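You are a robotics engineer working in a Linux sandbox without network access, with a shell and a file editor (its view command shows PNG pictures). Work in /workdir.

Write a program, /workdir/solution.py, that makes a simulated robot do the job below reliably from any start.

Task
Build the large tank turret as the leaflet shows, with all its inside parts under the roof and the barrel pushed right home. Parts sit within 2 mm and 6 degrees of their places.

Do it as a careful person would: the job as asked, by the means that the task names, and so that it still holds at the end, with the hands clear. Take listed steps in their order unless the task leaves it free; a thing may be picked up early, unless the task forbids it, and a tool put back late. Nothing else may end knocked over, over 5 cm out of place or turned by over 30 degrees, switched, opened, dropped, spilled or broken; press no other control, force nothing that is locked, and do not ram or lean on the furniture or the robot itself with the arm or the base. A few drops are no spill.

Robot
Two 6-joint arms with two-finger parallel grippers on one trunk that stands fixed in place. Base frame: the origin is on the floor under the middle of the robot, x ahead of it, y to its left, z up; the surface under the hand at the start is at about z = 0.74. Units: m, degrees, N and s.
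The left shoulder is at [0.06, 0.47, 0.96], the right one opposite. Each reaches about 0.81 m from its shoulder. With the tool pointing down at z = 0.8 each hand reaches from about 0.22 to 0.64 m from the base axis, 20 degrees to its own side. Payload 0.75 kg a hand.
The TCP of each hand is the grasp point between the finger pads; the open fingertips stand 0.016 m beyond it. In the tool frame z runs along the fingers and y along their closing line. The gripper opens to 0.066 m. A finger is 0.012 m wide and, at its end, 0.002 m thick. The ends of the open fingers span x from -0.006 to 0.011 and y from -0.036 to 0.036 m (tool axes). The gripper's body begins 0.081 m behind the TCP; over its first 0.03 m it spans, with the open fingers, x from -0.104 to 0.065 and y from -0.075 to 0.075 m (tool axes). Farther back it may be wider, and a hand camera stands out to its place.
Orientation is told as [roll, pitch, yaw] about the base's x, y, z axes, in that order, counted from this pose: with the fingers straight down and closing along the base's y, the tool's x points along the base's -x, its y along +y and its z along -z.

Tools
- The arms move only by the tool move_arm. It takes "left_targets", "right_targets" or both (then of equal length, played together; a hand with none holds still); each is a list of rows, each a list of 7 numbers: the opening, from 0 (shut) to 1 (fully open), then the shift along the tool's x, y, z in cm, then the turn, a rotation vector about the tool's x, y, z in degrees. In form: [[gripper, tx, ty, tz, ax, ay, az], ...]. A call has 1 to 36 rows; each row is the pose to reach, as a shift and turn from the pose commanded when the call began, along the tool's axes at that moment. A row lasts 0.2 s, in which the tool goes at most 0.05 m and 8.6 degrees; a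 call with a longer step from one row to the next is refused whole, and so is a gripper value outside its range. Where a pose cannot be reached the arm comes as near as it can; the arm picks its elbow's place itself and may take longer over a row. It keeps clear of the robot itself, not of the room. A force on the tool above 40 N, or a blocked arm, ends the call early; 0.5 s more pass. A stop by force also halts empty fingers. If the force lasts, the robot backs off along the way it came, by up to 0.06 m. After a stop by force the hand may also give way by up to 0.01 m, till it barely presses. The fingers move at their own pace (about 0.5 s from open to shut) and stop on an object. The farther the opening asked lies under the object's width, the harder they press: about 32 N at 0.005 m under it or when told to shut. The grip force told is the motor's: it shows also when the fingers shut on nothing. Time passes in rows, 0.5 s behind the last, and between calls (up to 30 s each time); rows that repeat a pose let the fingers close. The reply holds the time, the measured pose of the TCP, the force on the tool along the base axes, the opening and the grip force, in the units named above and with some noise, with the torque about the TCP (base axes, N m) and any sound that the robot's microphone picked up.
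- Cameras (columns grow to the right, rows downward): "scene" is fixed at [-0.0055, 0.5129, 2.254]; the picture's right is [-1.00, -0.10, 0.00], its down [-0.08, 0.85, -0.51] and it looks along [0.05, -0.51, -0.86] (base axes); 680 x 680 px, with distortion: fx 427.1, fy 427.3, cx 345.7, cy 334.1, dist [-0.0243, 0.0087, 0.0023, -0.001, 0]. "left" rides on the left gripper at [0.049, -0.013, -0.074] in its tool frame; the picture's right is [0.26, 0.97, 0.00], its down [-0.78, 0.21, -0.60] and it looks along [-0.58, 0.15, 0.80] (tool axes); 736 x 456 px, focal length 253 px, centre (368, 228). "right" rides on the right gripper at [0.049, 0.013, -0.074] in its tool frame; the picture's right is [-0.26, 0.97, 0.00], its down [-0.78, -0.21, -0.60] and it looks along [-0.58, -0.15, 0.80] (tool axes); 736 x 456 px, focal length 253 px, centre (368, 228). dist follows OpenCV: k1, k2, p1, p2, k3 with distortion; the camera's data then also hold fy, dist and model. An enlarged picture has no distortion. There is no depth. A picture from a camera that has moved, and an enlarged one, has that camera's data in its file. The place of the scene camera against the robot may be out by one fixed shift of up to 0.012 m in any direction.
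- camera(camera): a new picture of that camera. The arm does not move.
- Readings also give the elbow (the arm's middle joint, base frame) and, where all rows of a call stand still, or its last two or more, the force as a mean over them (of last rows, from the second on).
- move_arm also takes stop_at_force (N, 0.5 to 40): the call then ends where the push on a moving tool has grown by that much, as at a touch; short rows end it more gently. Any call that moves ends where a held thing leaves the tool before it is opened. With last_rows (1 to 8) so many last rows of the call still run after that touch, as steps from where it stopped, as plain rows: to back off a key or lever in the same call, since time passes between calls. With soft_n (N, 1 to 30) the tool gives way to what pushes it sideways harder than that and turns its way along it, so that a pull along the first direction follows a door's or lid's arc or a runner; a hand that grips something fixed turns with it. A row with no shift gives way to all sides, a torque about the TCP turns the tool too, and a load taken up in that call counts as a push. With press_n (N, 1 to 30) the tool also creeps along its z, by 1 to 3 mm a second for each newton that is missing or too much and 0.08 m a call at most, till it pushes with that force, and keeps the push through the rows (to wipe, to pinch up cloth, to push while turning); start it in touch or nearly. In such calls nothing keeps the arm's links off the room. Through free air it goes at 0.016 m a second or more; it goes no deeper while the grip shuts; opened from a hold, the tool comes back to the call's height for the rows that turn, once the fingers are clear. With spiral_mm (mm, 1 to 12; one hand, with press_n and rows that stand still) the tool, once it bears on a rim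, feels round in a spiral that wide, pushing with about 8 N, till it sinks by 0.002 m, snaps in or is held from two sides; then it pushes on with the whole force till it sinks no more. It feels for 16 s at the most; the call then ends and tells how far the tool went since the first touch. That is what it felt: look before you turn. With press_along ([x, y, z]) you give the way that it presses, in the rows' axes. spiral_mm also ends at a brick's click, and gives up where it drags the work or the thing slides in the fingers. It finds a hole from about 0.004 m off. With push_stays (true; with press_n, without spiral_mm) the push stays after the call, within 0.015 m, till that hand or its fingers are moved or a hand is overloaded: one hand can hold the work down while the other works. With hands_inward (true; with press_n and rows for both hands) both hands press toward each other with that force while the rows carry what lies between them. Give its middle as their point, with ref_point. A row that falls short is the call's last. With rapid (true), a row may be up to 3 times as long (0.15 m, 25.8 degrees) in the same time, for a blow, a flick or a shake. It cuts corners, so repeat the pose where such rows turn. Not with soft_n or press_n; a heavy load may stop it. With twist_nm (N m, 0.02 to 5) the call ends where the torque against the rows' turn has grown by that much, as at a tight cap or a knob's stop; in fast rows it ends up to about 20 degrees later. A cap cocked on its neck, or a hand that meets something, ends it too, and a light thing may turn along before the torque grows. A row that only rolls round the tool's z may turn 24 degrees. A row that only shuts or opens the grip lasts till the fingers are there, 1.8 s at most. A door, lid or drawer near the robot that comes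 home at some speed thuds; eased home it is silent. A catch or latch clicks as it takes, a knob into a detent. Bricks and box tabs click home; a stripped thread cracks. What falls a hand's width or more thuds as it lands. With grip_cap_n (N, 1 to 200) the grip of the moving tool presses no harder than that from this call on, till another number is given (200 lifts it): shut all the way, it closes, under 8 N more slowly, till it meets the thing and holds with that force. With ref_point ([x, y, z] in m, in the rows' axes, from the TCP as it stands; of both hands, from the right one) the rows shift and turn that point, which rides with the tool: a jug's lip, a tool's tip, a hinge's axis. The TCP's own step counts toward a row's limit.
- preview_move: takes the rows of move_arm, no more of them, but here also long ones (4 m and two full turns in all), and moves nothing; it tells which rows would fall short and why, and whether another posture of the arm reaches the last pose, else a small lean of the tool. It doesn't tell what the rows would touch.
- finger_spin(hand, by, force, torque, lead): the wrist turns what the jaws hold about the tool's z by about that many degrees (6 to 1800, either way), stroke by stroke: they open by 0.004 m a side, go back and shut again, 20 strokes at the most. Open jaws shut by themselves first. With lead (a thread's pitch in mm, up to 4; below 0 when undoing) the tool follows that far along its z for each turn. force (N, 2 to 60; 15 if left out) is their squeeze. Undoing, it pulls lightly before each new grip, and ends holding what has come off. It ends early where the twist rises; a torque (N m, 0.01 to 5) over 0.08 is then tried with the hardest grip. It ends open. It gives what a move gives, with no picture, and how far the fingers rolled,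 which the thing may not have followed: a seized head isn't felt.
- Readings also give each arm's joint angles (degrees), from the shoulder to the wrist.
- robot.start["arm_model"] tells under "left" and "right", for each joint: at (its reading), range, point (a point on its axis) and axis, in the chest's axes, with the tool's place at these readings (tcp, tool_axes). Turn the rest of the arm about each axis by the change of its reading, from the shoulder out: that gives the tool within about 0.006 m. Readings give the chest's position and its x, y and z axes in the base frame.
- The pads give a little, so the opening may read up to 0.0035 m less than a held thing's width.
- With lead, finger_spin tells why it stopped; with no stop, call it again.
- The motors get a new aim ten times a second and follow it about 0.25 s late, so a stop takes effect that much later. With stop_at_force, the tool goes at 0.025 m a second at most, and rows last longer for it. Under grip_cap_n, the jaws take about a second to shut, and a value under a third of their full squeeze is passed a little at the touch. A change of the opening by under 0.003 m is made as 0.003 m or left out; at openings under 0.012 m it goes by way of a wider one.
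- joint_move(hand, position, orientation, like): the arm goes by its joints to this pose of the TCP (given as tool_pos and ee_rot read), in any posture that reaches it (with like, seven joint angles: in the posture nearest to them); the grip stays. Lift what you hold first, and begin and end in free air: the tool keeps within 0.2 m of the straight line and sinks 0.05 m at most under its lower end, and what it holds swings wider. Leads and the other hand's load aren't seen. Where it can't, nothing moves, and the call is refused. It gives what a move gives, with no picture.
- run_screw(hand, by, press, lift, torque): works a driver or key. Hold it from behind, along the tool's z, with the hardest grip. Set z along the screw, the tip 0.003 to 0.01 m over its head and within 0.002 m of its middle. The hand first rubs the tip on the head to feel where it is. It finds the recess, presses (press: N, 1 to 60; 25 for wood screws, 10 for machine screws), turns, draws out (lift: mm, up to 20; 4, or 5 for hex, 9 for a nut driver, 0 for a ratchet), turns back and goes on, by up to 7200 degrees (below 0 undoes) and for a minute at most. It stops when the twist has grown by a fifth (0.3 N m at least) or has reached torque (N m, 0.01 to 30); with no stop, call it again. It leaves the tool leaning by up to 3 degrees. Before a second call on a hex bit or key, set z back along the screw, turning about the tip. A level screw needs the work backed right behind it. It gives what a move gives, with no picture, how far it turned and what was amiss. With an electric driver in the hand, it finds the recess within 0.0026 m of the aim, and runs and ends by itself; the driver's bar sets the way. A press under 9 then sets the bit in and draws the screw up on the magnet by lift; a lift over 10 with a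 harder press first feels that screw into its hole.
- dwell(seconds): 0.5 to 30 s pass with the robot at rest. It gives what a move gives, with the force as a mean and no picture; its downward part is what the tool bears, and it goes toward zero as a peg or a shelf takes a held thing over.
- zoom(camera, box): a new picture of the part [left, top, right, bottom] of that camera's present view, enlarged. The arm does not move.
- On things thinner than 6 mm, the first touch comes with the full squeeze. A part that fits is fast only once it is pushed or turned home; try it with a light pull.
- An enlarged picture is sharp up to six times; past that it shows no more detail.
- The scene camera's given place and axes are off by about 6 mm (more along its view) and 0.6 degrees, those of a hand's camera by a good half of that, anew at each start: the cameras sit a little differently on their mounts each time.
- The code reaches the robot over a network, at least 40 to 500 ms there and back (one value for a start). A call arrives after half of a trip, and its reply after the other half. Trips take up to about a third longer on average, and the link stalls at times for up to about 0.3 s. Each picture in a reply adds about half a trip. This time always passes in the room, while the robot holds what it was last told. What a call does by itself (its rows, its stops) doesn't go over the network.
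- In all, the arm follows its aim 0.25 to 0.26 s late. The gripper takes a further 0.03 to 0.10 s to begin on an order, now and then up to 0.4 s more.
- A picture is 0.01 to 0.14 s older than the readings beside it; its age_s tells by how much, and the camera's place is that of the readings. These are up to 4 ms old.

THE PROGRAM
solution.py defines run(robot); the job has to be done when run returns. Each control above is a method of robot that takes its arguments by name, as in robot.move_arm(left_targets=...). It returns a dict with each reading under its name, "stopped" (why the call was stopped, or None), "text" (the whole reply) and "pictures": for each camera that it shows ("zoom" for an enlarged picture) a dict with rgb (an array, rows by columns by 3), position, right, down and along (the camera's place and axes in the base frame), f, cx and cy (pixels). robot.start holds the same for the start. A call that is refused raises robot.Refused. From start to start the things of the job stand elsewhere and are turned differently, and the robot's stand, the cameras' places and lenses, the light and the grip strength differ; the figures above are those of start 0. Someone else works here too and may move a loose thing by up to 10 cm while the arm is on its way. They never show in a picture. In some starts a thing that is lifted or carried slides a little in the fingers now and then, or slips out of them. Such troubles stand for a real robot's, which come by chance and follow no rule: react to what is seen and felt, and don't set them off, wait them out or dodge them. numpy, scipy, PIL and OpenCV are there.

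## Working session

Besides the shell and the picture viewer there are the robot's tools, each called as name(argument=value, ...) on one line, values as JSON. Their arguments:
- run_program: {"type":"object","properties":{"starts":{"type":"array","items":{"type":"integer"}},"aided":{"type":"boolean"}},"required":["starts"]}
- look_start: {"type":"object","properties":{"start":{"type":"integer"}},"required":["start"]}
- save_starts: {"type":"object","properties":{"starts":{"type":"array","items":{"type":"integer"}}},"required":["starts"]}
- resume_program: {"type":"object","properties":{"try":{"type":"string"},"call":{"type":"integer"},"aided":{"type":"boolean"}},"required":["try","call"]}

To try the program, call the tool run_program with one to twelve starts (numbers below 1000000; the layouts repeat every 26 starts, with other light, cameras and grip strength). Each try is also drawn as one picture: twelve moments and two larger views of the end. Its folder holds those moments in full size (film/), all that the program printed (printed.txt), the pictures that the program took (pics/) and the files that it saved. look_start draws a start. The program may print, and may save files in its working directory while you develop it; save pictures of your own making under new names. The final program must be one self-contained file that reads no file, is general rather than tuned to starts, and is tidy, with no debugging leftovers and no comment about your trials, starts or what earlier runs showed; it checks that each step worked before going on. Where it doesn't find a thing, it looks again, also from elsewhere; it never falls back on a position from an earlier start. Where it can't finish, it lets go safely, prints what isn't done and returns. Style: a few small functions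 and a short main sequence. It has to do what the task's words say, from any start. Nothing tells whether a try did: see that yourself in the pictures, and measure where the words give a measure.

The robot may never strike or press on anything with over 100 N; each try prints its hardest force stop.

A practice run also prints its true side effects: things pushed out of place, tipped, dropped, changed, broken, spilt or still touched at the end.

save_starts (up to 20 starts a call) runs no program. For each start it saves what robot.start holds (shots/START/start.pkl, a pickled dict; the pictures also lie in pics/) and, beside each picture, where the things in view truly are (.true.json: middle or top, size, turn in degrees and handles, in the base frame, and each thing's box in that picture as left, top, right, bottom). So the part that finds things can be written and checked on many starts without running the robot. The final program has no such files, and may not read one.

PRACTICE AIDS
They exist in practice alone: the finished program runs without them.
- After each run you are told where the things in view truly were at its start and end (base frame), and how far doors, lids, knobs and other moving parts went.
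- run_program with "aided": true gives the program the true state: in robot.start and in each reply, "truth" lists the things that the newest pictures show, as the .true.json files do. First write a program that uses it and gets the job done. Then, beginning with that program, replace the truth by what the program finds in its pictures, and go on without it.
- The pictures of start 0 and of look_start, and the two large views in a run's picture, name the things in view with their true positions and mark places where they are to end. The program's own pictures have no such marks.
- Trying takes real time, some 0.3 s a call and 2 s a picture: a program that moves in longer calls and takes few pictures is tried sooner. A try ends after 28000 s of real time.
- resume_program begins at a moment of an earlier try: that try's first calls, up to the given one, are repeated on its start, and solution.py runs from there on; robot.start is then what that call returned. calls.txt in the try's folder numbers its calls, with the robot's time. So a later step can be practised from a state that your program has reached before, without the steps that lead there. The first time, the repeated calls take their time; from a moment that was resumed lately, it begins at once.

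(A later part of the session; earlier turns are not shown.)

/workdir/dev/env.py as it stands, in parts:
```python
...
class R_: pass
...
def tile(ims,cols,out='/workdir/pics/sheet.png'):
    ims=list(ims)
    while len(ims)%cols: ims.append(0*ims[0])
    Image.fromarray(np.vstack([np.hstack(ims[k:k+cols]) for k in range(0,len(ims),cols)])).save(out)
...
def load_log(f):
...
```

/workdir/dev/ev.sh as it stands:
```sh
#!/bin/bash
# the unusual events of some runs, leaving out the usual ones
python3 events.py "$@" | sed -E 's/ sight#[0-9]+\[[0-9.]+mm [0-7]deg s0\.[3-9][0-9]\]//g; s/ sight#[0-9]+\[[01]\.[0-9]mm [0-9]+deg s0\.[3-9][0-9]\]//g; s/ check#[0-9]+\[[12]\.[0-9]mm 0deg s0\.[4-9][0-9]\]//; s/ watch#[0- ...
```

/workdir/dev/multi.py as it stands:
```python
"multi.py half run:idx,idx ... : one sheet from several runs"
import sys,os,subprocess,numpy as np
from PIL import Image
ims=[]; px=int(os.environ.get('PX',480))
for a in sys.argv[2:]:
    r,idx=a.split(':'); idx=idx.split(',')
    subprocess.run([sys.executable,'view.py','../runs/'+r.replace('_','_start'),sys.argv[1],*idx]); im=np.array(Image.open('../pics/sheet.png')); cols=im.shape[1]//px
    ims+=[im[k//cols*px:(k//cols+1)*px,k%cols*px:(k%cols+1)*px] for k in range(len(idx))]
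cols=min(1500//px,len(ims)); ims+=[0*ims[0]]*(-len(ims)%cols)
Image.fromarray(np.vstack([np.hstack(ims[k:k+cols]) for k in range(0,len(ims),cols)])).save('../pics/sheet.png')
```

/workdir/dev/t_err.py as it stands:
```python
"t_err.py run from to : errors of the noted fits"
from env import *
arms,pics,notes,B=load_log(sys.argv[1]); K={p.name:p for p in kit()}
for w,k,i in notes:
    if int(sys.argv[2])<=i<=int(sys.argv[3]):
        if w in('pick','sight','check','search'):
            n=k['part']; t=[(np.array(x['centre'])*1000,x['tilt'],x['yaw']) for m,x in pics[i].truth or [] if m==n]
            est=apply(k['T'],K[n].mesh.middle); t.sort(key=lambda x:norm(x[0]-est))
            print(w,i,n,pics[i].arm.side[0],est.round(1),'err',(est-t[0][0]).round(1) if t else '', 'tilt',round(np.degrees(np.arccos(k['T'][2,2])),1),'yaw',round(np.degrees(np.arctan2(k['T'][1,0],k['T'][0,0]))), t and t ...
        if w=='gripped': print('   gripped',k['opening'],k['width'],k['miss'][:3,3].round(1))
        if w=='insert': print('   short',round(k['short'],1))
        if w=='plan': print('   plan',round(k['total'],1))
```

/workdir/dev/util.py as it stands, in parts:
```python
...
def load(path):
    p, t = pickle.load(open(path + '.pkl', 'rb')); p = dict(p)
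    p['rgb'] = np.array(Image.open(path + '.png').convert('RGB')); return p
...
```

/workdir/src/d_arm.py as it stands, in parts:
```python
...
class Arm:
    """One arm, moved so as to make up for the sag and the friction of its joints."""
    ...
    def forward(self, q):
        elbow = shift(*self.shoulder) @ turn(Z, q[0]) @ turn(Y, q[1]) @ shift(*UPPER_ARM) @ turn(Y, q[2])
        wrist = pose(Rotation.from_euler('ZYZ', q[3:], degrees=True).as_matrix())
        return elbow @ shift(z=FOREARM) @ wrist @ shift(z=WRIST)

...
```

run_program(starts=[71,72,73,74,75,76,77,78,79,80,81,82], aided=true)

```text
start 71: the program ran to its end; ended at 1469 s after 639 calls; force stops 0; side effects: none; picture: runs/039_start71/film.png
truly, at the start (base frame, m): model breech middle [0.525, 0.316, 0.766], turned -164.0 degrees; model radio middle [0.399, 0.359, 0.761], turned 140.0 degrees; stowage rack middle [0.37, 0.222, 0.759], turned 4.0 degrees; round turret seat middle [0.466, 0.27, 0.761], turned -5.0 degrees; round turret seat middle [0.44, 0.091, 0.761], turned -65.0 degrees; turret roof middle [0.662, 0.452, 0.758], turned -25.0 degrees; turret cupola middle [0.526, -0.31, 0.756], turned 98.0 degrees; wide cupola hatch middle [0.474, -0.23, 0.758], turned -44.0 degrees; small roof hatch middle [0.547, -0.118, 0.757], turned -56.0 degrees; turret mantlet middle [0.587, -0.036, 0.763], turned -28.0 degrees; model barrel middle [0.347, -0.021, 0.746], turned -103.0 degrees; turret project board middle [0.535, 0.1, 0.752], turned -90.0 degrees; large turret shell middle [0.59, 0.149, 0.773], turned -90.0 degrees
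truly, at the end (base frame, m): turret roof middle [0.444, 0.221, 0.804], turned -121.0 degrees; turret cupola middle [0.468, 0.209, 0.81], turned 59.0 degrees; wide cupola hatch middle [0.468, 0.209, 0.825], turned -96.0 degrees; small roof hatch middle [0.417, 0.23, 0.808], turned -121.0 degrees; turret mantlet middle [0.388, 0.127, 0.775], turned -121.0 degrees; model barrel middle [0.333, 0.033, 0.768], turned -120.0 degrees; large turret shell middle [0.442, 0.217, 0.773], turned -121.0 degrees
[] 119

start 72: the program ran to its end; ended at 1536 s after 631 calls; force stops 0; side effects: none; picture: runs/039_start72/film.png
truly, at the start (base frame, m): model breech middle [0.344, 0.175, 0.766], turned -3.0 degrees; model radio middle [0.32, 0.311, 0.758], turned 29.0 degrees; stowage rack middle [0.428, -0.025, 0.763], turned -123.0 degrees; round turret seat middle [0.414, 0.328, 0.761], turned -7.0 degrees; round turret seat middle [0.58, -0.159, 0.761], turned -95.0 degrees; turret roof middle [0.564, 0.296, 0.76], turned 65.0 degrees; turret cupola middle [0.455, -0.368, 0.759], turned -55.0 degrees; wide cupola hatch middle [0.539, -0.326, 0.758], turned 74.0 degrees; small roof hatch middle [0.327, -0.218, 0.754], turned -105.0 degrees; turret mantlet middle [0.446, -0.153, 0.763], turned -88.0 degrees; model barrel middle [0.373, -0.213, 0.764], turned -90.0 degrees; turret project board middle [0.485, -0.05, 0.752], turned -90.0 degrees; large turret shell middle [0.54, -0.001, 0.773], turned -90.0 degrees
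truly, at the end (base frame, m): turret roof middle [0.394, 0.215, 0.804], turned -111.0 degrees; turret cupola middle [0.419, 0.207, 0.81], turned 7.0 degrees; wide cupola hatch middle [0.419, 0.207, 0.825], turned 166.0 degrees; small roof hatch middle [0.366, 0.219, 0.808], turned 69.0 degrees; turret mantlet middle [0.354, 0.112, 0.775], turned -111.0 degrees; model barrel middle [0.314, 0.011, 0.769], turned -112.0 degrees; large turret shell middle [0.392, 0.21, 0.773], turned -111.0 degrees
[] 119

start 73: the program ran to its end; ended at 1212 s after 560 calls; force stops 0; side effects: none; picture: runs/039_start73/film.png
truly, at the start (base frame, m): model breech middle [0.313, 0.281, 0.766], turned 45.0 degrees; model radio middle [0.349, 0.339, 0.761], turned 5.0 degrees; stowage rack middle [0.366, -0.008, 0.763], turned -95.0 degrees; round turret seat middle [0.398, 0.379, 0.761], turned -126.0 degrees; round turret seat middle [0.291, -0.076, 0.761], turned -84.0 degrees; turret roof middle [0.526, 0.347, 0.76], turned -72.0 degrees; turret cupola middle [0.475, -0.232, 0.759], turned -98.0 degrees; wide cupola hatch middle [0.448, -0.373, 0.758], turned -178.0 degrees; small roof hatch middle [0.277, -0.233, 0.754], turned 143.0 degrees; turret mantlet middle [0.473, -0.114, 0.763], turned 3.0 degrees; model barrel middle [0.323, -0.163, 0.764], turned -90.0 degrees; turret project board middle [0.435, 0.0, 0.752], turned -90.0 degrees; large turret shell middle [0.49, 0.049, 0.773], turned -90.0 degrees
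truly, at the end (base frame, m): turret roof middle [0.394, 0.209, 0.804], turned -110.0 degrees; turret cupola middle [0.42, 0.201, 0.81], turned -110.0 degrees; wide cupola hatch middle [0.419, 0.201, 0.825], turned -169.0 degrees; small roof hatch middle [0.366, 0.213, 0.808], turned -110.0 degrees; turret mantlet middle [0.356, 0.106, 0.775], turned -110.0 degrees; model barrel middle [0.318, 0.003, 0.769], turned -110.0 degrees; large turret shell middle [0.392, 0.204, 0.773], turned -110.0 degrees; duster middle [0.531, -0.662, 0.756], its own corners [[0.473, -0.726, 0.741], [0.433, -0.654, 0.743], [0.618, -0.643, 0.741], [0.597, -0.731, 0.741]], 27% lying open
[] 119

start 74: the program ran to its end; ended at 1638 s after 760 calls; force stops 0; side effects: none; picture: runs/039_start74/film.png
truly, at the start (base frame, m): model breech middle [0.686, 0.232, 0.751], turned 69.0 degrees; model radio middle [0.336, 0.296, 0.761], turned -9.0 degrees; stowage rack middle [0.448, 0.146, 0.763], turned -131.0 degrees; round turret seat middle [0.448, -0.109, 0.761], turned -89.0 degrees; round turret seat middle [0.325, 0.12, 0.753], turned -165.0 degrees; turret roof middle [0.478, 0.329, 0.76], turned 52.0 degrees; turret cupola middle [0.519, -0.362, 0.759], turned 48.0 degrees; wide cupola hatch middle [0.491, -0.272, 0.758], turned -167.0 degrees; small roof hatch middle [0.581, -0.166, 0.757], turned 13.0 degrees; turret mantlet middle [0.499, -0.174, 0.763], turned 37.0 degrees; model barrel middle [0.396, -0.161, 0.754], turned -92.0 degrees; turret project board middle [0.485, -0.05, 0.752], turned -90.0 degrees; large turret shell middle [0.54, -0.001, 0.773], turned -90.0 degrees
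truly, at the end (base frame, m): turret roof middle [0.403, 0.155, 0.804], turned -110.0 degrees; turret cupola middle [0.428, 0.147, 0.81], turned 8.0 degrees; wide cupola hatch middle [0.428, 0.147, 0.825], turned 180.0 degrees; small roof hatch middle [0.375, 0.159, 0.808], turned 70.0 degrees; turret mantlet middle [0.365, 0.052, 0.775], turned -110.0 degrees; model barrel middle [0.326, -0.051, 0.769], turned -111.0 degrees; large turret shell middle [0.401, 0.15, 0.773], turned -110.0 degrees
the breech has slipped
[] 127

start 75: the program ran to its end; ended at 1386 s after 637 calls; force stops 0; side effects: none; picture: runs/039_start75/film.png
truly, at the start (base frame, m): model breech middle [0.36, 0.285, 0.766], turned 87.0 degrees; model radio middle [0.321, 0.149, 0.757], turned -5.0 degrees; stowage rack middle [0.347, 0.07, 0.763], turned 0.0 degrees; round turret seat middle [0.577, -0.177, 0.761], turned -37.0 degrees; round turret seat middle [0.441, -0.007, 0.761], turned -10.0 degrees; turret roof middle [0.51, 0.272, 0.76], turned -69.0 degrees; turret cupola middle [0.551, -0.307, 0.759], turned -146.0 degrees; wide cupola hatch middle [0.469, -0.445, 0.758], turned -77.0 degrees; small roof hatch middle [0.327, -0.364, 0.754], turned 46.0 degrees; turret mantlet middle [0.428, -0.071, 0.763], turned 101.0 degrees; model barrel middle [0.373, -0.213, 0.764], turned -90.0 degrees; large turret shell middle [0.54, -0.001, 0.773], turned -90.0 degrees; turret project board middle [0.485, -0.05, 0.752], turned -90.0 degrees
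truly, at the end (base frame, m): turret roof middle [0.393, 0.148, 0.804], turned -109.0 degrees; turret cupola middle [0.419, 0.142, 0.81], turned 131.0 degrees; wide cupola hatch middle [0.418, 0.142, 0.825], turned -124.0 degrees; small roof hatch middle [0.365, 0.151, 0.808], turned -108.0 degrees; turret mantlet middle [0.359, 0.044, 0.776], turned -108.0 degrees; model barrel middle [0.324, -0.06, 0.77], turned -108.0 degrees; large turret shell middle [0.391, 0.144, 0.773], turned -108.0 degrees
[] 123

start 76: the program ran to its end; ended at 1346 s after 639 calls; force stops 0; side effects: none; picture: runs/039_start76/film.png
truly, at the start (base frame, m): model breech middle [0.312, 0.155, 0.758], turned 93.0 degrees; model radio middle [0.375, 0.161, 0.761], turned -19.0 degrees; stowage rack middle [0.425, 0.27, 0.763], turned -154.0 degrees; round turret seat middle [0.535, -0.087, 0.761], turned -109.0 degrees; round turret seat middle [0.418, 0.373, 0.761], turned -70.0 degrees; turret roof middle [0.552, 0.255, 0.76], turned 2.0 degrees; turret cupola middle [0.458, -0.418, 0.755], turned 178.0 degrees; wide cupola hatch middle [0.472, -0.283, 0.758], turned -178.0 degrees; small roof hatch middle [0.344, -0.384, 0.757], turned 126.0 degrees; turret mantlet middle [0.535, -0.218, 0.763], turned 170.0 degrees; model barrel middle [0.373, -0.163, 0.764], turned -90.0 degrees; turret project board middle [0.485, 0.0, 0.752], turned -90.0 degrees; large turret shell middle [0.54, 0.049, 0.773], turned -90.0 degrees
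truly, at the end (base frame, m): turret roof middle [0.392, 0.214, 0.804], turned -100.0 degrees; turret cupola middle [0.418, 0.212, 0.81], turned -100.0 degrees; wide cupola hatch middle [0.418, 0.212, 0.825], turned -89.0 degrees; small roof hatch middle [0.363, 0.213, 0.808], turned -100.0 degrees; turret mantlet middle [0.373, 0.106, 0.775], turned -100.0 degrees; model barrel middle [0.354, -0.002, 0.768], turned -100.0 degrees; large turret shell middle [0.391, 0.209, 0.773], turned -100.0 degrees
[] 130

start 77: the program ran to its end; ended at 1708 s after 729 calls; force stops 0; side effects: none; picture: runs/039_start77/film.png
truly, at the start (base frame, m): model breech middle [0.278, 0.308, 0.766], turned 11.0 degrees; model radio middle [0.293, 0.094, 0.761], turned 4.0 degrees; stowage rack middle [0.506, -0.158, 0.763], turned -122.0 degrees; round turret seat middle [0.262, 0.228, 0.75], turned -89.0 degrees; round turret seat middle [0.364, 0.087, 0.761], turned 51.0 degrees; turret roof middle [0.47, 0.397, 0.76], turned -114.0 degrees; turret cupola middle [0.401, -0.32, 0.759], turned 123.0 degrees; wide cupola hatch middle [0.366, -0.209, 0.758], turned -179.0 degrees; small roof hatch middle [0.277, -0.301, 0.754], turned 116.0 degrees; turret mantlet middle [0.412, -0.122, 0.763], turned -176.0 degrees; model barrel middle [0.323, -0.113, 0.764], turned -90.0 degrees; turret project board middle [0.435, 0.05, 0.752], turned -90.0 degrees; large turret shell middle [0.49, 0.099, 0.773], turned -90.0 degrees
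truly, at the end (base frame, m): model breech middle [0.37, 0.17, 0.77], turned -100.0 degrees; model radio middle [0.407, 0.18, 0.765], turned -100.0 degrees; stowage rack middle [0.386, 0.266, 0.767], turned 80.0 degrees; round turret seat middle [0.408, 0.222, 0.765], turned 162.0 degrees; round turret seat middle [0.35, 0.232, 0.765], turned -90.0 degrees; turret roof middle [0.455, 0.31, 0.788], turned -100.0 degrees; turret cupola middle [0.401, -0.32, 0.759], turned 123.0 degrees; wide cupola hatch middle [0.366, -0.209, 0.758], turned -179.0 degrees; small roof hatch middle [0.277, -0.3, 0.754], turned 118.0 degrees; turret mantlet middle [0.359, 0.105, 0.775], turned -100.0 degrees; model barrel middle [0.323, -0.113, 0.764], turned -90.0 degrees; large turret shell middle [0.376, 0.208, 0.773], turned -100.0 degrees; duster middle [0.531, -0.612, 0.756], its own corners [[0.473, -0.676, 0.741], [0.433, -0.604, 0.743], [0.617, -0.594, 0.741], [0.597, -0.681, 0.741]], 27% lying open; turret project board middle [0.435, 0.05, 0.752], turned -90.0 degrees
the left arm was stopped: stopped in row 6 (left hand): the held thing left the tool; the commanded pose is now the measured one
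not found: roof
not found: roof
not found: roof
not found: roof
not found: roof
not found: roof
not found: roof
not found: roof
giving up
['roof', 'small hatch', 'cupola', 'wide hatch', 'barrel'] 204

start 78: the program ran to its end; ended at 1529 s after 665 calls; force stops 0; side effects: none; picture: runs/039_start78/film.png
truly, at the start (base frame, m): model breech middle [0.431, 0.294, 0.766], turned 38.0 degrees; model radio middle [0.469, 0.157, 0.761], turned -105.0 degrees; stowage rack middle [0.399, -0.046, 0.763], turned 83.0 degrees; round turret seat middle [0.592, -0.178, 0.761], turned -22.0 degrees; round turret seat middle [0.443, 0.225, 0.761], turned -149.0 degrees; turret roof middle [0.642, 0.264, 0.76], turned -13.0 degrees; turret cupola middle [0.568, -0.307, 0.759], turned 61.0 degrees; wide cupola hatch middle [0.489, -0.314, 0.758], turned -170.0 degrees; small roof hatch middle [0.6, -0.226, 0.757], turned -170.0 degrees; turret mantlet middle [0.529, -0.147, 0.763], turned -112.0 degrees; model barrel middle [0.423, -0.213, 0.764], turned -90.0 degrees; turret project board middle [0.535, -0.05, 0.752], turned -90.0 degrees; large turret shell middle [0.59, -0.001, 0.773], turned -90.0 degrees
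truly, at the end (base frame, m): turret roof middle [0.44, 0.213, 0.804], turned -118.0 degrees; turret cupola middle [0.464, 0.203, 0.81], turned 121.0 degrees; wide cupola hatch middle [0.464, 0.203, 0.825], turned 165.0 degrees; small roof hatch middle [0.413, 0.221, 0.808], turned 64.0 degrees; turret mantlet middle [0.387, 0.116, 0.775], turned -118.0 degrees; model barrel middle [0.335, 0.02, 0.769], turned -119.0 degrees; large turret shell middle [0.437, 0.209, 0.773], turned -118.0 degrees
[] 117

start 79: the program ran to its end; ended at 1363 s after 595 calls; force stops 0; side effects: none; picture: runs/039_start79/film.png
truly, at the start (base frame, m): model breech middle [0.287, 0.314, 0.766], turned 128.0 degrees; model radio middle [0.372, 0.21, 0.761], turned 46.0 degrees; stowage rack middle [0.299, 0.017, 0.763], turned 178.0 degrees; round turret seat middle [0.378, 0.394, 0.761], turned 68.0 degrees; round turret seat middle [0.515, -0.096, 0.761], turned 160.0 degrees; turret roof middle [0.522, 0.336, 0.76], turned -17.0 degrees; turret cupola middle [0.457, -0.25, 0.759], turned 149.0 degrees; wide cupola hatch middle [0.427, -0.394, 0.758], turned 14.0 degrees; small roof hatch middle [0.275, -0.351, 0.754], turned 9.0 degrees; turret mantlet middle [0.261, -0.238, 0.755], turned 169.0 degrees; model barrel middle [0.323, -0.163, 0.764], turned -90.0 degrees; turret project board middle [0.435, 0.0, 0.752], turned -90.0 degrees; large turret shell middle [0.49, 0.049, 0.773], turned -90.0 degrees; turret leaflet middle [0.704, -0.019, 0.873], turned -89.0 degrees
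truly, at the end (base frame, m): turret roof middle [0.373, 0.215, 0.804], turned -99.0 degrees; turret cupola middle [0.4, 0.213, 0.81], turned 21.0 degrees; wide cupola hatch middle [0.4, 0.212, 0.825], turned -102.0 degrees; small roof hatch middle [0.345, 0.213, 0.808], turned 82.0 degrees; turret mantlet middle [0.357, 0.106, 0.775], turned -99.0 degrees; model barrel middle [0.339, -0.002, 0.769], turned -99.0 degrees; large turret shell middle [0.373, 0.21, 0.773], turned -99.0 degrees; duster middle [0.531, -0.662, 0.756], its own corners [[0.473, -0.726, 0.741], [0.433, -0.654, 0.743], [0.617, -0.644, 0.741], [0.597, -0.731, 0.741]], 27% lying open
[] 128

start 80: the program ran to its end; ended at 1330 s after 570 calls; force stops 0; side effects: none; picture: runs/039_start80/film.png
truly, at the start (base frame, m): model breech middle [0.314, 0.316, 0.762], turned 142.0 degrees; model radio middle [0.436, 0.376, 0.761], turned -91.0 degrees; stowage rack middle [0.499, 0.256, 0.763], turned 156.0 degrees; round turret seat middle [0.386, 0.044, 0.761], turned -127.0 degrees; round turret seat middle [0.504, -0.14, 0.761], turned 89.0 degrees; turret roof middle [0.562, 0.389, 0.76], turned 17.0 degrees; turret cupola middle [0.53, -0.233, 0.759], turned 73.0 degrees; wide cupola hatch middle [0.46, -0.294, 0.758], turned 165.0 degrees; small roof hatch middle [0.382, -0.357, 0.755], turned 101.0 degrees; turret mantlet middle [0.556, -0.142, 0.763], turned -130.0 degrees; model barrel middle [0.339, -0.164, 0.754], turned 107.0 degrees; turret project board middle [0.485, 0.05, 0.752], turned -90.0 degrees; large turret shell middle [0.54, 0.099, 0.773], turned -90.0 degrees
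truly, at the end (base frame, m): turret roof middle [0.398, 0.218, 0.804], turned -110.0 degrees; turret cupola middle [0.424, 0.211, 0.81], turned 67.0 degrees; wide cupola hatch middle [0.423, 0.211, 0.825], turned -103.0 degrees; small roof hatch middle [0.371, 0.222, 0.808], turned -110.0 degrees; turret mantlet middle [0.36, 0.115, 0.775], turned -111.0 degrees; model barrel middle [0.322, 0.013, 0.769], turned -111.0 degrees; large turret shell middle [0.397, 0.214, 0.773], turned -111.0 degrees; duster middle [0.581, -0.612, 0.756], its own corners [[0.523, -0.676, 0.741], [0.483, -0.604, 0.743], [0.667, -0.594, 0.741], [0.647, -0.681, 0.741]], 27% lying open
[] 110

start 81: the program ran to its end; ended at 1607 s after 651 calls; force stops 0; side effects: none; picture: runs/039_start81/film.png
truly, at the start (base frame, m): model breech middle [0.441, 0.353, 0.766], turned -99.0 degrees; model radio middle [0.631, 0.194, 0.761], turned 58.0 degrees; stowage rack middle [0.327, 0.108, 0.761], turned -73.0 degrees; round turret seat middle [0.441, 0.091, 0.761], turned -50.0 degrees; round turret seat middle [0.435, 0.047, 0.761], turned -13.0 degrees; turret roof middle [0.566, 0.35, 0.76], turned -116.0 degrees; turret cupola middle [0.517, -0.288, 0.759], turned 120.0 degrees; wide cupola hatch middle [0.512, -0.358, 0.758], turned 96.0 degrees; small roof hatch middle [0.536, -0.172, 0.757], turned -116.0 degrees; turret mantlet middle [0.577, -0.111, 0.763], turned 11.0 degrees; model barrel middle [0.349, -0.062, 0.754], turned 72.0 degrees; turret project board middle [0.485, 0.0, 0.752], turned -90.0 degrees; large turret shell middle [0.54, 0.049, 0.773], turned -90.0 degrees
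truly, at the end (base frame, m): turret roof middle [0.392, 0.206, 0.804], turned -111.0 degrees; turret cupola middle [0.417, 0.198, 0.81], turned -173.0 degrees; wide cupola hatch middle [0.417, 0.198, 0.825], turned 43.0 degrees; small roof hatch middle [0.364, 0.21, 0.808], turned 69.0 degrees; turret mantlet middle [0.352, 0.103, 0.775], turned -111.0 degrees; model barrel middle [0.312, 0.001, 0.769], turned -111.0 degrees; large turret shell middle [0.39, 0.201, 0.773], turned -111.0 degrees
the wide hatch is no longer where it was
[] 121

start 82: the program ran to its end; ended at 1742 s after 769 calls; force stops 0; side effects: none; picture: runs/039_start82/film.png
truly, at the start (base frame, m): model breech middle [0.326, 0.286, 0.766], turned 61.0 degrees; stowage rack middle [0.504, -0.178, 0.763], turned 132.0 degrees; round turret seat middle [0.388, 0.101, 0.761], turned -139.0 degrees; turret roof middle [0.461, 0.241, 0.76], turned -88.0 degrees; turret cupola middle [0.49, -0.363, 0.759], turned 14.0 degrees; wide cupola hatch middle [0.368, -0.483, 0.75], turned -1.0 degrees; turret mantlet middle [0.369, -0.219, 0.763], turned 0.0 degrees; model barrel middle [0.323, -0.213, 0.764], turned -90.0 degrees; large turret shell middle [0.49, -0.001, 0.773], turned -90.0 degrees; turret project board middle [0.435, -0.05, 0.752], turned -90.0 degrees; turret leaflet middle [0.759, 0.071, 0.873], turned -101.0 degrees; duster middle [0.531, -0.712, 0.756], its own corners [[0.473, -0.776, 0.741], [0.433, -0.704, 0.743], [0.617, -0.694, 0.741], [0.597, -0.781, 0.741]], 27% lying open
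truly, at the end (base frame, m): turret roof middle [0.343, 0.143, 0.804], turned -91.0 degrees; turret cupola middle [0.369, 0.145, 0.81], turned 91.0 degrees; wide cupola hatch middle [0.369, 0.145, 0.825], turned 77.0 degrees; small roof hatch middle [0.315, 0.137, 0.808], turned 90.0 degrees; turret mantlet middle [0.342, 0.033, 0.775], turned -91.0 degrees; model barrel middle [0.341, -0.077, 0.769], turned -91.0 degrees; large turret shell middle [0.343, 0.138, 0.773], turned -91.0 degrees; turret project board middle [0.435, -0.05, 0.752], turned -90.0 degrees
there seems to be no way to take the radio
the left arm was stopped: out of reach
the left arm was stopped: stopped in row 8 (left hand): the held thing left the tool; the commanded pose is now the measured one
the cupola is no longer where it was
[] 144
```

```bash
cd /workdir/dev; ./ev.sh ../runs/039_* | cut -c1-400; python3 judge.py ../runs/039_* | grep -v "\. \. \. \. \. \. \. \. \. \. \.$"; python3 t_err.py ../runs/039_start77 76 100 | head -24
```

```text
039_start71: site10 P(rack) P(seat) P(barrel) P(shell)
  cupola@432: P P pick#88[2.9mm 6deg s0.69] I0.1 
  barrel@530: P P 20/0 16/0 12/0 7/0 2/1 -1/1 -1/3 -1/7 -1/10 -1/13 watch#110[5mm s0.38]
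039_start72: site3 P(breech) P(shell)
  rack@104: P I0.5  check#36[1.7mm 0deg s0.39]
039_start73: search#21(breech>breech 0.19) site0 P(shell)
039_start74: site9 P(rack) P(seat) P(shell)
  radio@153: P pick#40[3.7mm 8deg s0.80] I0.2 
  breech@261: P sight#59[9.8mm 15deg s0.14] sight#60[0.0mm 0deg s0.09] !!#60 the breech has slipped!! P pick#61[5.6mm 0deg s0.46] P P Pwwww I1.5 
039_start75: site9 P(rack) P(radio) P(shell) sight#34[5.0mm 8deg s0.50]
  rack@131: P I0.3  check#39[0.6mm 0deg s0.27]
  mantlet@305: P pick#63[4.0mm 92deg s0.38] P pick#64[2.1mm 8deg s0.43] Pww I-0.4 
039_start76: site9 P(rack) P(radio) P(breech) P(shell)
039_start77: site3 P(seat) P(shell)
  rack@103: P P I-0.9  check#39[2.5mm 0deg s0.32]
  radio@160: P pick#41[2.5mm 12deg s0.72]w I0.0 
  seat@184: P P pick#49[5.0mm 0deg s0.45] sight#50[6.8mm 0deg s0.27]w I-0.1 
  roof@370: P !!#74 the left arm was stopped: stopped in row 6 (left hand): the held thing left!! search#89(roof>roof 0.16) search#90(roof>roof 0.14) search#91(roof>roof 0.16) search#92(roof>roof 0.13) !!#92 not found: roof!! search#107(roof>roof 0.15) search#108(roof>roof 0.16) search#109(roof>roof 0.13) search#110(roof>roof 0.14) !!#110 not found: roof!! search#125(roof>roof 0.16) search#126(roo
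039_start78: site10 P(radio) P(seat) P(breech) P(shell)
039_start79: site3 P(radio) P(shell)
039_start80: site0 P(shell)
039_start81: site3 P(rack) P(shell)
  wide hatch@474: P P pick#93[26.3mm 0deg s0.07] !!#93 the wide hatch is no longer where it was!! Pw I-0.0 
039_start82: site8 P(seat) P(shell)
  radio@170: P pick#40[14.1mm 180deg s0.35] !!#40 there seems to be no way to take the radio!! P pick#56[6.5mm 16deg s0.59] P sight#60[0.1mm 0deg s0.17]w I-1.2 
  mantlet@332: P P !!#80 the left arm was stopped: out of reach!! Pw I-0.8 
  roof@414: P !!#88 the left arm was stopped: stopped in row 8 (left hand): the held thing left!! Pwww I1.1 
  cupola@558: P pick#118[19.2mm 35deg s0.06] !!#118 the cupola is no longer where it was!! P pick#134[1.6mm 9deg s0.71] P I0.3 
  wide hatch@644: P P pick#145[4.1mm 0deg s0.75] I0.2 
  barrel@694: P 20/-0 16/-0 11/-0 7/-0 3/-0 -1/-0 -1/1 -2/2 -2/4 -2/6 watch#156[6mm s0.37]
039_start75 . . . . . mantl [-1 0 2] y0 t90 . . . . .
039_start77 . . . . . . roof [-109  60 -16] y0 t24 small [517 19 -54] y38 t30 cupol [523 89 -50] y-17 t0 wide [420 35 -67] y0 t0 barre [110  2 -5] y0 t0
search 89 roof l [448.7 320.4 760.5] err [ -6.3  10.4 -27.5] tilt 3.5 yaw 101 (24, -100.0) 0.16 lean 0
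search 90 roof l [450.6 317.3 759.8] err [ -4.4   7.3 -28.2] tilt 0.4 yaw 103 (24, -100.0) 0.14 lean 0
search 91 roof l [446.3 317.9 761.6] err [ -8.7   7.9 -26.4] tilt 4.7 yaw 101 (24, -100.0) 0.16 lean 0
search 92 roof l [453.1 311.6 759.8] err [ -1.9   1.6 -28.2] tilt 0.4 yaw -86 (24, -100.0) 0.13 lean 0
```

```bash
cd /workdir/dev; python3 - <<'EOF'
from env import *
arms,pics,notes,B=load_log('../runs/039_start77')
print([(i,p.arm.side[0],p.call) for i,p in enumerate(pics[70:78],70)])
tile([cv2.resize(pics[i].rgb,(490,304),interpolation=cv2.INTER_AREA) for i in (73,74,75,76,81,89)],3)
for w,k,i in notes:
    if i in(73,74) and w=='sent': a=arms[k['side']=='right']; print(i,k['side'],a.forward(k['joints'])[:3,3].round(),k['opening'],k['time'])
    if i in(73,74) and w in('gripped','trouble','sight'): print(w,k.get('opening'),k.get('score'))
EOF
python3 t_err.py ../runs/039_start77 72 74
```

```text
[(70, 'l', 351), (71, 'l', 370), (72, 'l', 372), (73, 'l', 374), (74, 'l', 383), (75, 'l', 394), (76, 'l', 396), (77, 'l', 398)]
73 left [462. 396. 817.] 41.0 917.5
73 left [460. 397. 782.] 41.0 920.3
73 left [461. 395. 782.] 41.0 922.4
73 left [460. 397. 768.] 41.0 924.5
73 left [461. 397. 768.] 41.0 926.5
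73 left [461. 395. 768.] 41.0 928.6
73 left [461. 395. 768.] 24.9 930.2
gripped 24.9 None
73 left [463. 395. 789.] 24.8 932.1
sight 24.8 0.5293593834532279
74 left [464. 395. 855.] 24.8 935.6
trouble None None
74 left [425. 288. 865.] 0.0 939.5
74 left [427. 288. 868.] 6.0 941.2
74 left [263. 383. 975.] 6.0 945.7
74 right [ 259. -380.  971.] 28.0 948.5
74 left [255. 385. 970.] 66.0 951.3
74 left [244. 425. 970.] 66.0 953.6
   plan 1.0
pick 73 roof l [465.1 399.7 760.3] err [-4.9  2.7  0.3] tilt 0.5 yaw -114 (0, -114.0) 0.49 lean 1
   gripped 24.9 24.5 [-0.3  0.4 -0.5]
sight 74 roof l [468.1 398.9 780.5] err [-4.9  2.9  0.5] tilt 0.7 yaw -114 (0, -114.0) 0.53 lean 1
```

View /workdir/pics/sheet.png

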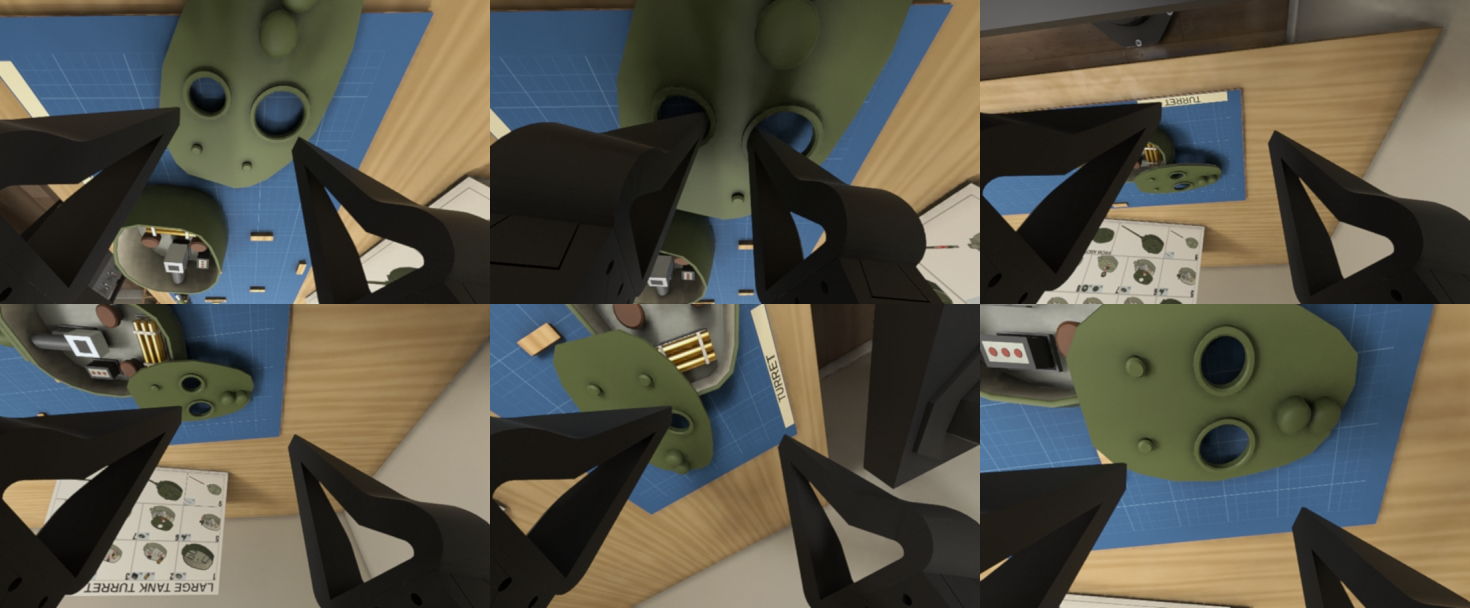

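```bash
cd /workdir/dev; cat > t_slips.py <<'EOF'
from env import *
for f in sys.argv[1:]:
    try: L=pickle.load(open(f+'/log.pkl','rb'))
    except Exception: continue
    r=R_(); r.start=L['start']; arms=[Arm(r,s) for s in ('left','right')]; n=0; pend=None
    for w,k in L['log']:
        if w=='pick': part=k['part']
        if w=='sent':
            P=arms[k['side']=='right'].forward(k['joints'])[:3,3]; t=k['time']
            if pend: print(f[-11:],pend,'moved',(P-G).round(),'after',round(t-t0),'s'); pend=None
        if w=='gripped': G,t0=P,t; n+=1
        if w=='trouble' and 'left the tool' in k['text']: pend=(part,'grip no',n)
EOF
python3 t_slips.py ../runs/02[5-9]_* ../runs/03*; python3 t_err.py ../runs/039_start74 57 64;  python3 t_err.py ../runs/039_start82 38 41; python3 t_err.py ../runs/039_start82 76 90
```

```text
check 57 seat l [369.5 173.9 763.1] err [ 2.5  2.9 -1.9] tilt 1.3 yaw -150 (0, 119.0) 0.71 lean 9
   plan 36.5
pick 58 breech l [691.2 238.  751.6] err [5.2 6.  0.6] tilt 89.9 yaw 71 (90, 69.0) 0.46 lean 35
   gripped 38.9 40 [-14.   -2.1  -7.3]
sight 59 breech l [694.2 236.2 756.5] err [ 1.2  7.2 -6.5] tilt 103.7 yaw 71 (80, 71.0) 0.14 lean 36
sight 60 breech l [426.7   6.1 764.2] err [  3.7   4.1 -10.8] tilt 90.5 yaw 90 (70, 89.0) 0.09 lean 49
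   plan 36.5
pick 61 breech l [696.2 234.4 751.8] err [5.2 6.4 0.8] tilt 89.8 yaw 71 (90, 69.0) 0.46 lean 35
   gripped 39.0 40 [-12.2  -2.1  -7.5]
sight 62 breech l [698.2 232.  764. ] err [2.2 6.  3. ] tilt 90.0 yaw 72 (89, 72.0) 0.55 lean 35
sight 63 breech l [428.5   5.1 762.9] err [ 4.5  4.1 -2.1] tilt 92.5 yaw 90 (92, 89.0) 0.46 lean 34
   plan 22.0
pick 64 breech r [429.    4.9 759.6] err [4.  3.9 0.6] tilt 90.1 yaw 90 (90, 90.0) 0.81 lean 8
   gripped 36.0 37 [-0.2  0.6 -0.7]
sight 38 rack l [336.8 194.1 775.4] err [ 2.8  2.1 -1.6] tilt 0.4 yaw -90 (1, -90.0) 0.36 lean 10
   short 0.2
check 39 rack l [337.3 194.2 766.5] err [ 2.3  2.2 -0.5] tilt 1.6 yaw -89 (0, -90.0) 0.34 lean 10
   plan 2.4
pick 40 radio l [290.8   8.2 760.5] err [14.8  1.2  7.5] tilt 179.8 yaw -91 (0, -91.0) 0.35 lean 16
   plan inf
check 76 breech l [338.7  93.7 770.2] err [2.7 1.7 0.2] tilt 3.5 yaw -91 (0, -92.0) 0.56 lean 3
   plan 8.3
pick 77 mantlet r [ 371.8 -216.2  762.3] err [ 2.8  2.8 -0.7] tilt 15.8 yaw 0 (16, 0.0) 0.63 lean 7
   gripped 21.0 22 [0.6 0.1 0.3]
sight 78 mantlet r [ 372.7 -214.9  779.4] err [ 2.7  3.1 -0.6] tilt 15.8 yaw 0 (17, -1.0) 0.7 lean 8
sight 79 mantlet r [336.9 -48.  772.9] err [ 2.9  4.  -0.1] tilt 15.7 yaw 180 (17, 179.0) 0.62 lean 8
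   plan 2.8
pick 80 mantlet l [339.5 -50.5 762.4] err [ 4.5  1.5 -0.6] tilt 16.4 yaw -180 (16, 180.0) 0.76 lean 24
   plan 2.9
pick 81 mantlet l [339.3 -50.4 762.4] err [ 4.3  1.6 -0.6] tilt 16.3 yaw -180 (16, 180.0) 0.75 lean 24
   gripped 21.0 22 [ 0.8 -0.1  0.8]
sight 82 mantlet l [339.  -49.9 781.5] err [ 4.   2.1 -0.5] tilt 16.2 yaw -180 (16, 180.0) 0.75 lean 23
sight 83 mantlet l [339.2  26.1 827. ] err [ 3.2  1.1 -1. ] tilt 0.3 yaw -91 (0, -91.0) 0.64 lean 7
sight 84 mantlet l [339.4  27.3 809.7] err [ 3.4  1.3 -1.3] tilt 0.4 yaw -91 (0, -91.0) 0.64 lean 6
   short -0.8
check 85 mantlet l [338.9  29.  773.7] err [ 3.9  2.  -1.3] tilt 2.3 yaw -91 (1, -91.0) 0.76 lean 7
   plan 0.9
pick 87 roof l [464.  242.7 759.6] err [ 3.   1.7 -0.4] tilt 0.4 yaw -87 (0, -87.0) 0.57 lean 0
   gripped 24.9 24.5 [-0.  -0.8 -0.6]
sight 88 roof l [463.3 242.9 779.2] err [2.3 1.9 0.2] tilt 0.6 yaw -87 (0, -87.0) 0.59 lean 0Traceback (most recent call last):
  File "/workdir/dev/t_slips.py", line 11, in <module>
    if w=='gripped': G,t0=P,t; n+=1
                          ^
NameError: name 'P' is not defined
```

```bash
cd /workdir/dev; python3 t_slips.py ../runs/03* 2>&1 | tail -20; grep -h -c . /dev/null; grep -l "left the tool" ../runs/*/printed.txt | wc -l; PX=480 python3 multi.py 50 039_74:58,59,62 039_82:25,40,56;  grep -n "out of reach" ../runs/039_start82/calls.txt | head -3;  python3 t_err.py ../runs/039_start82 24 26
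```

```text
/031_start5 ('barrel', 'grip no', 23) moved [ 89. 271.  39.] after 64 s
/031_start6 ('shell', 'grip no', 1) moved [-18.  20.  52.] after 6 s
034_start17 ('roof', 'grip no', 11) moved [ 2.  0. 22.] after 4 s
035_start26 ('shell', 'grip no', 4) moved [-2.  0. 97.] after 6 s
035_start48 ('roof', 'grip no', 16) moved [-0. -1. 65.] after 6 s
036_start29 ('shell', 'grip no', 2) moved [ 1. -2. 75.] after 6 s
036_start44 ('shell', 'grip no', 2) moved [-57.  88. 123.] after 10 s
039_start77 ('roof', 'grip no', 12) moved [ -36. -107.   97.] after 9 s
039_start82 ('roof', 'grip no', 11) moved [-1.  2. 83.] after 6 s
0
11
search 24 rack r [ 506.4 -176.3  763. ] err [2.4 1.7 0. ] tilt 0.7 yaw 132 (0, 132.0) 0.33 lean 0
search 25 radio r [278.9  10.2 753.2] err [2.9 3.2 0.2] tilt 0.2 yaw 89 (0, -91.0) 0.6 lean 0
   plan 1.1
   plan 1.1
pick 26 seat l [390.8 103.3 760.2] err [ 2.8  2.3 -0.8] tilt 0.2 yaw 13 (0, -139.0) 0.57 lean 0
   gripped 20.7 22 [-0.1 -1.4 -0.4]
```

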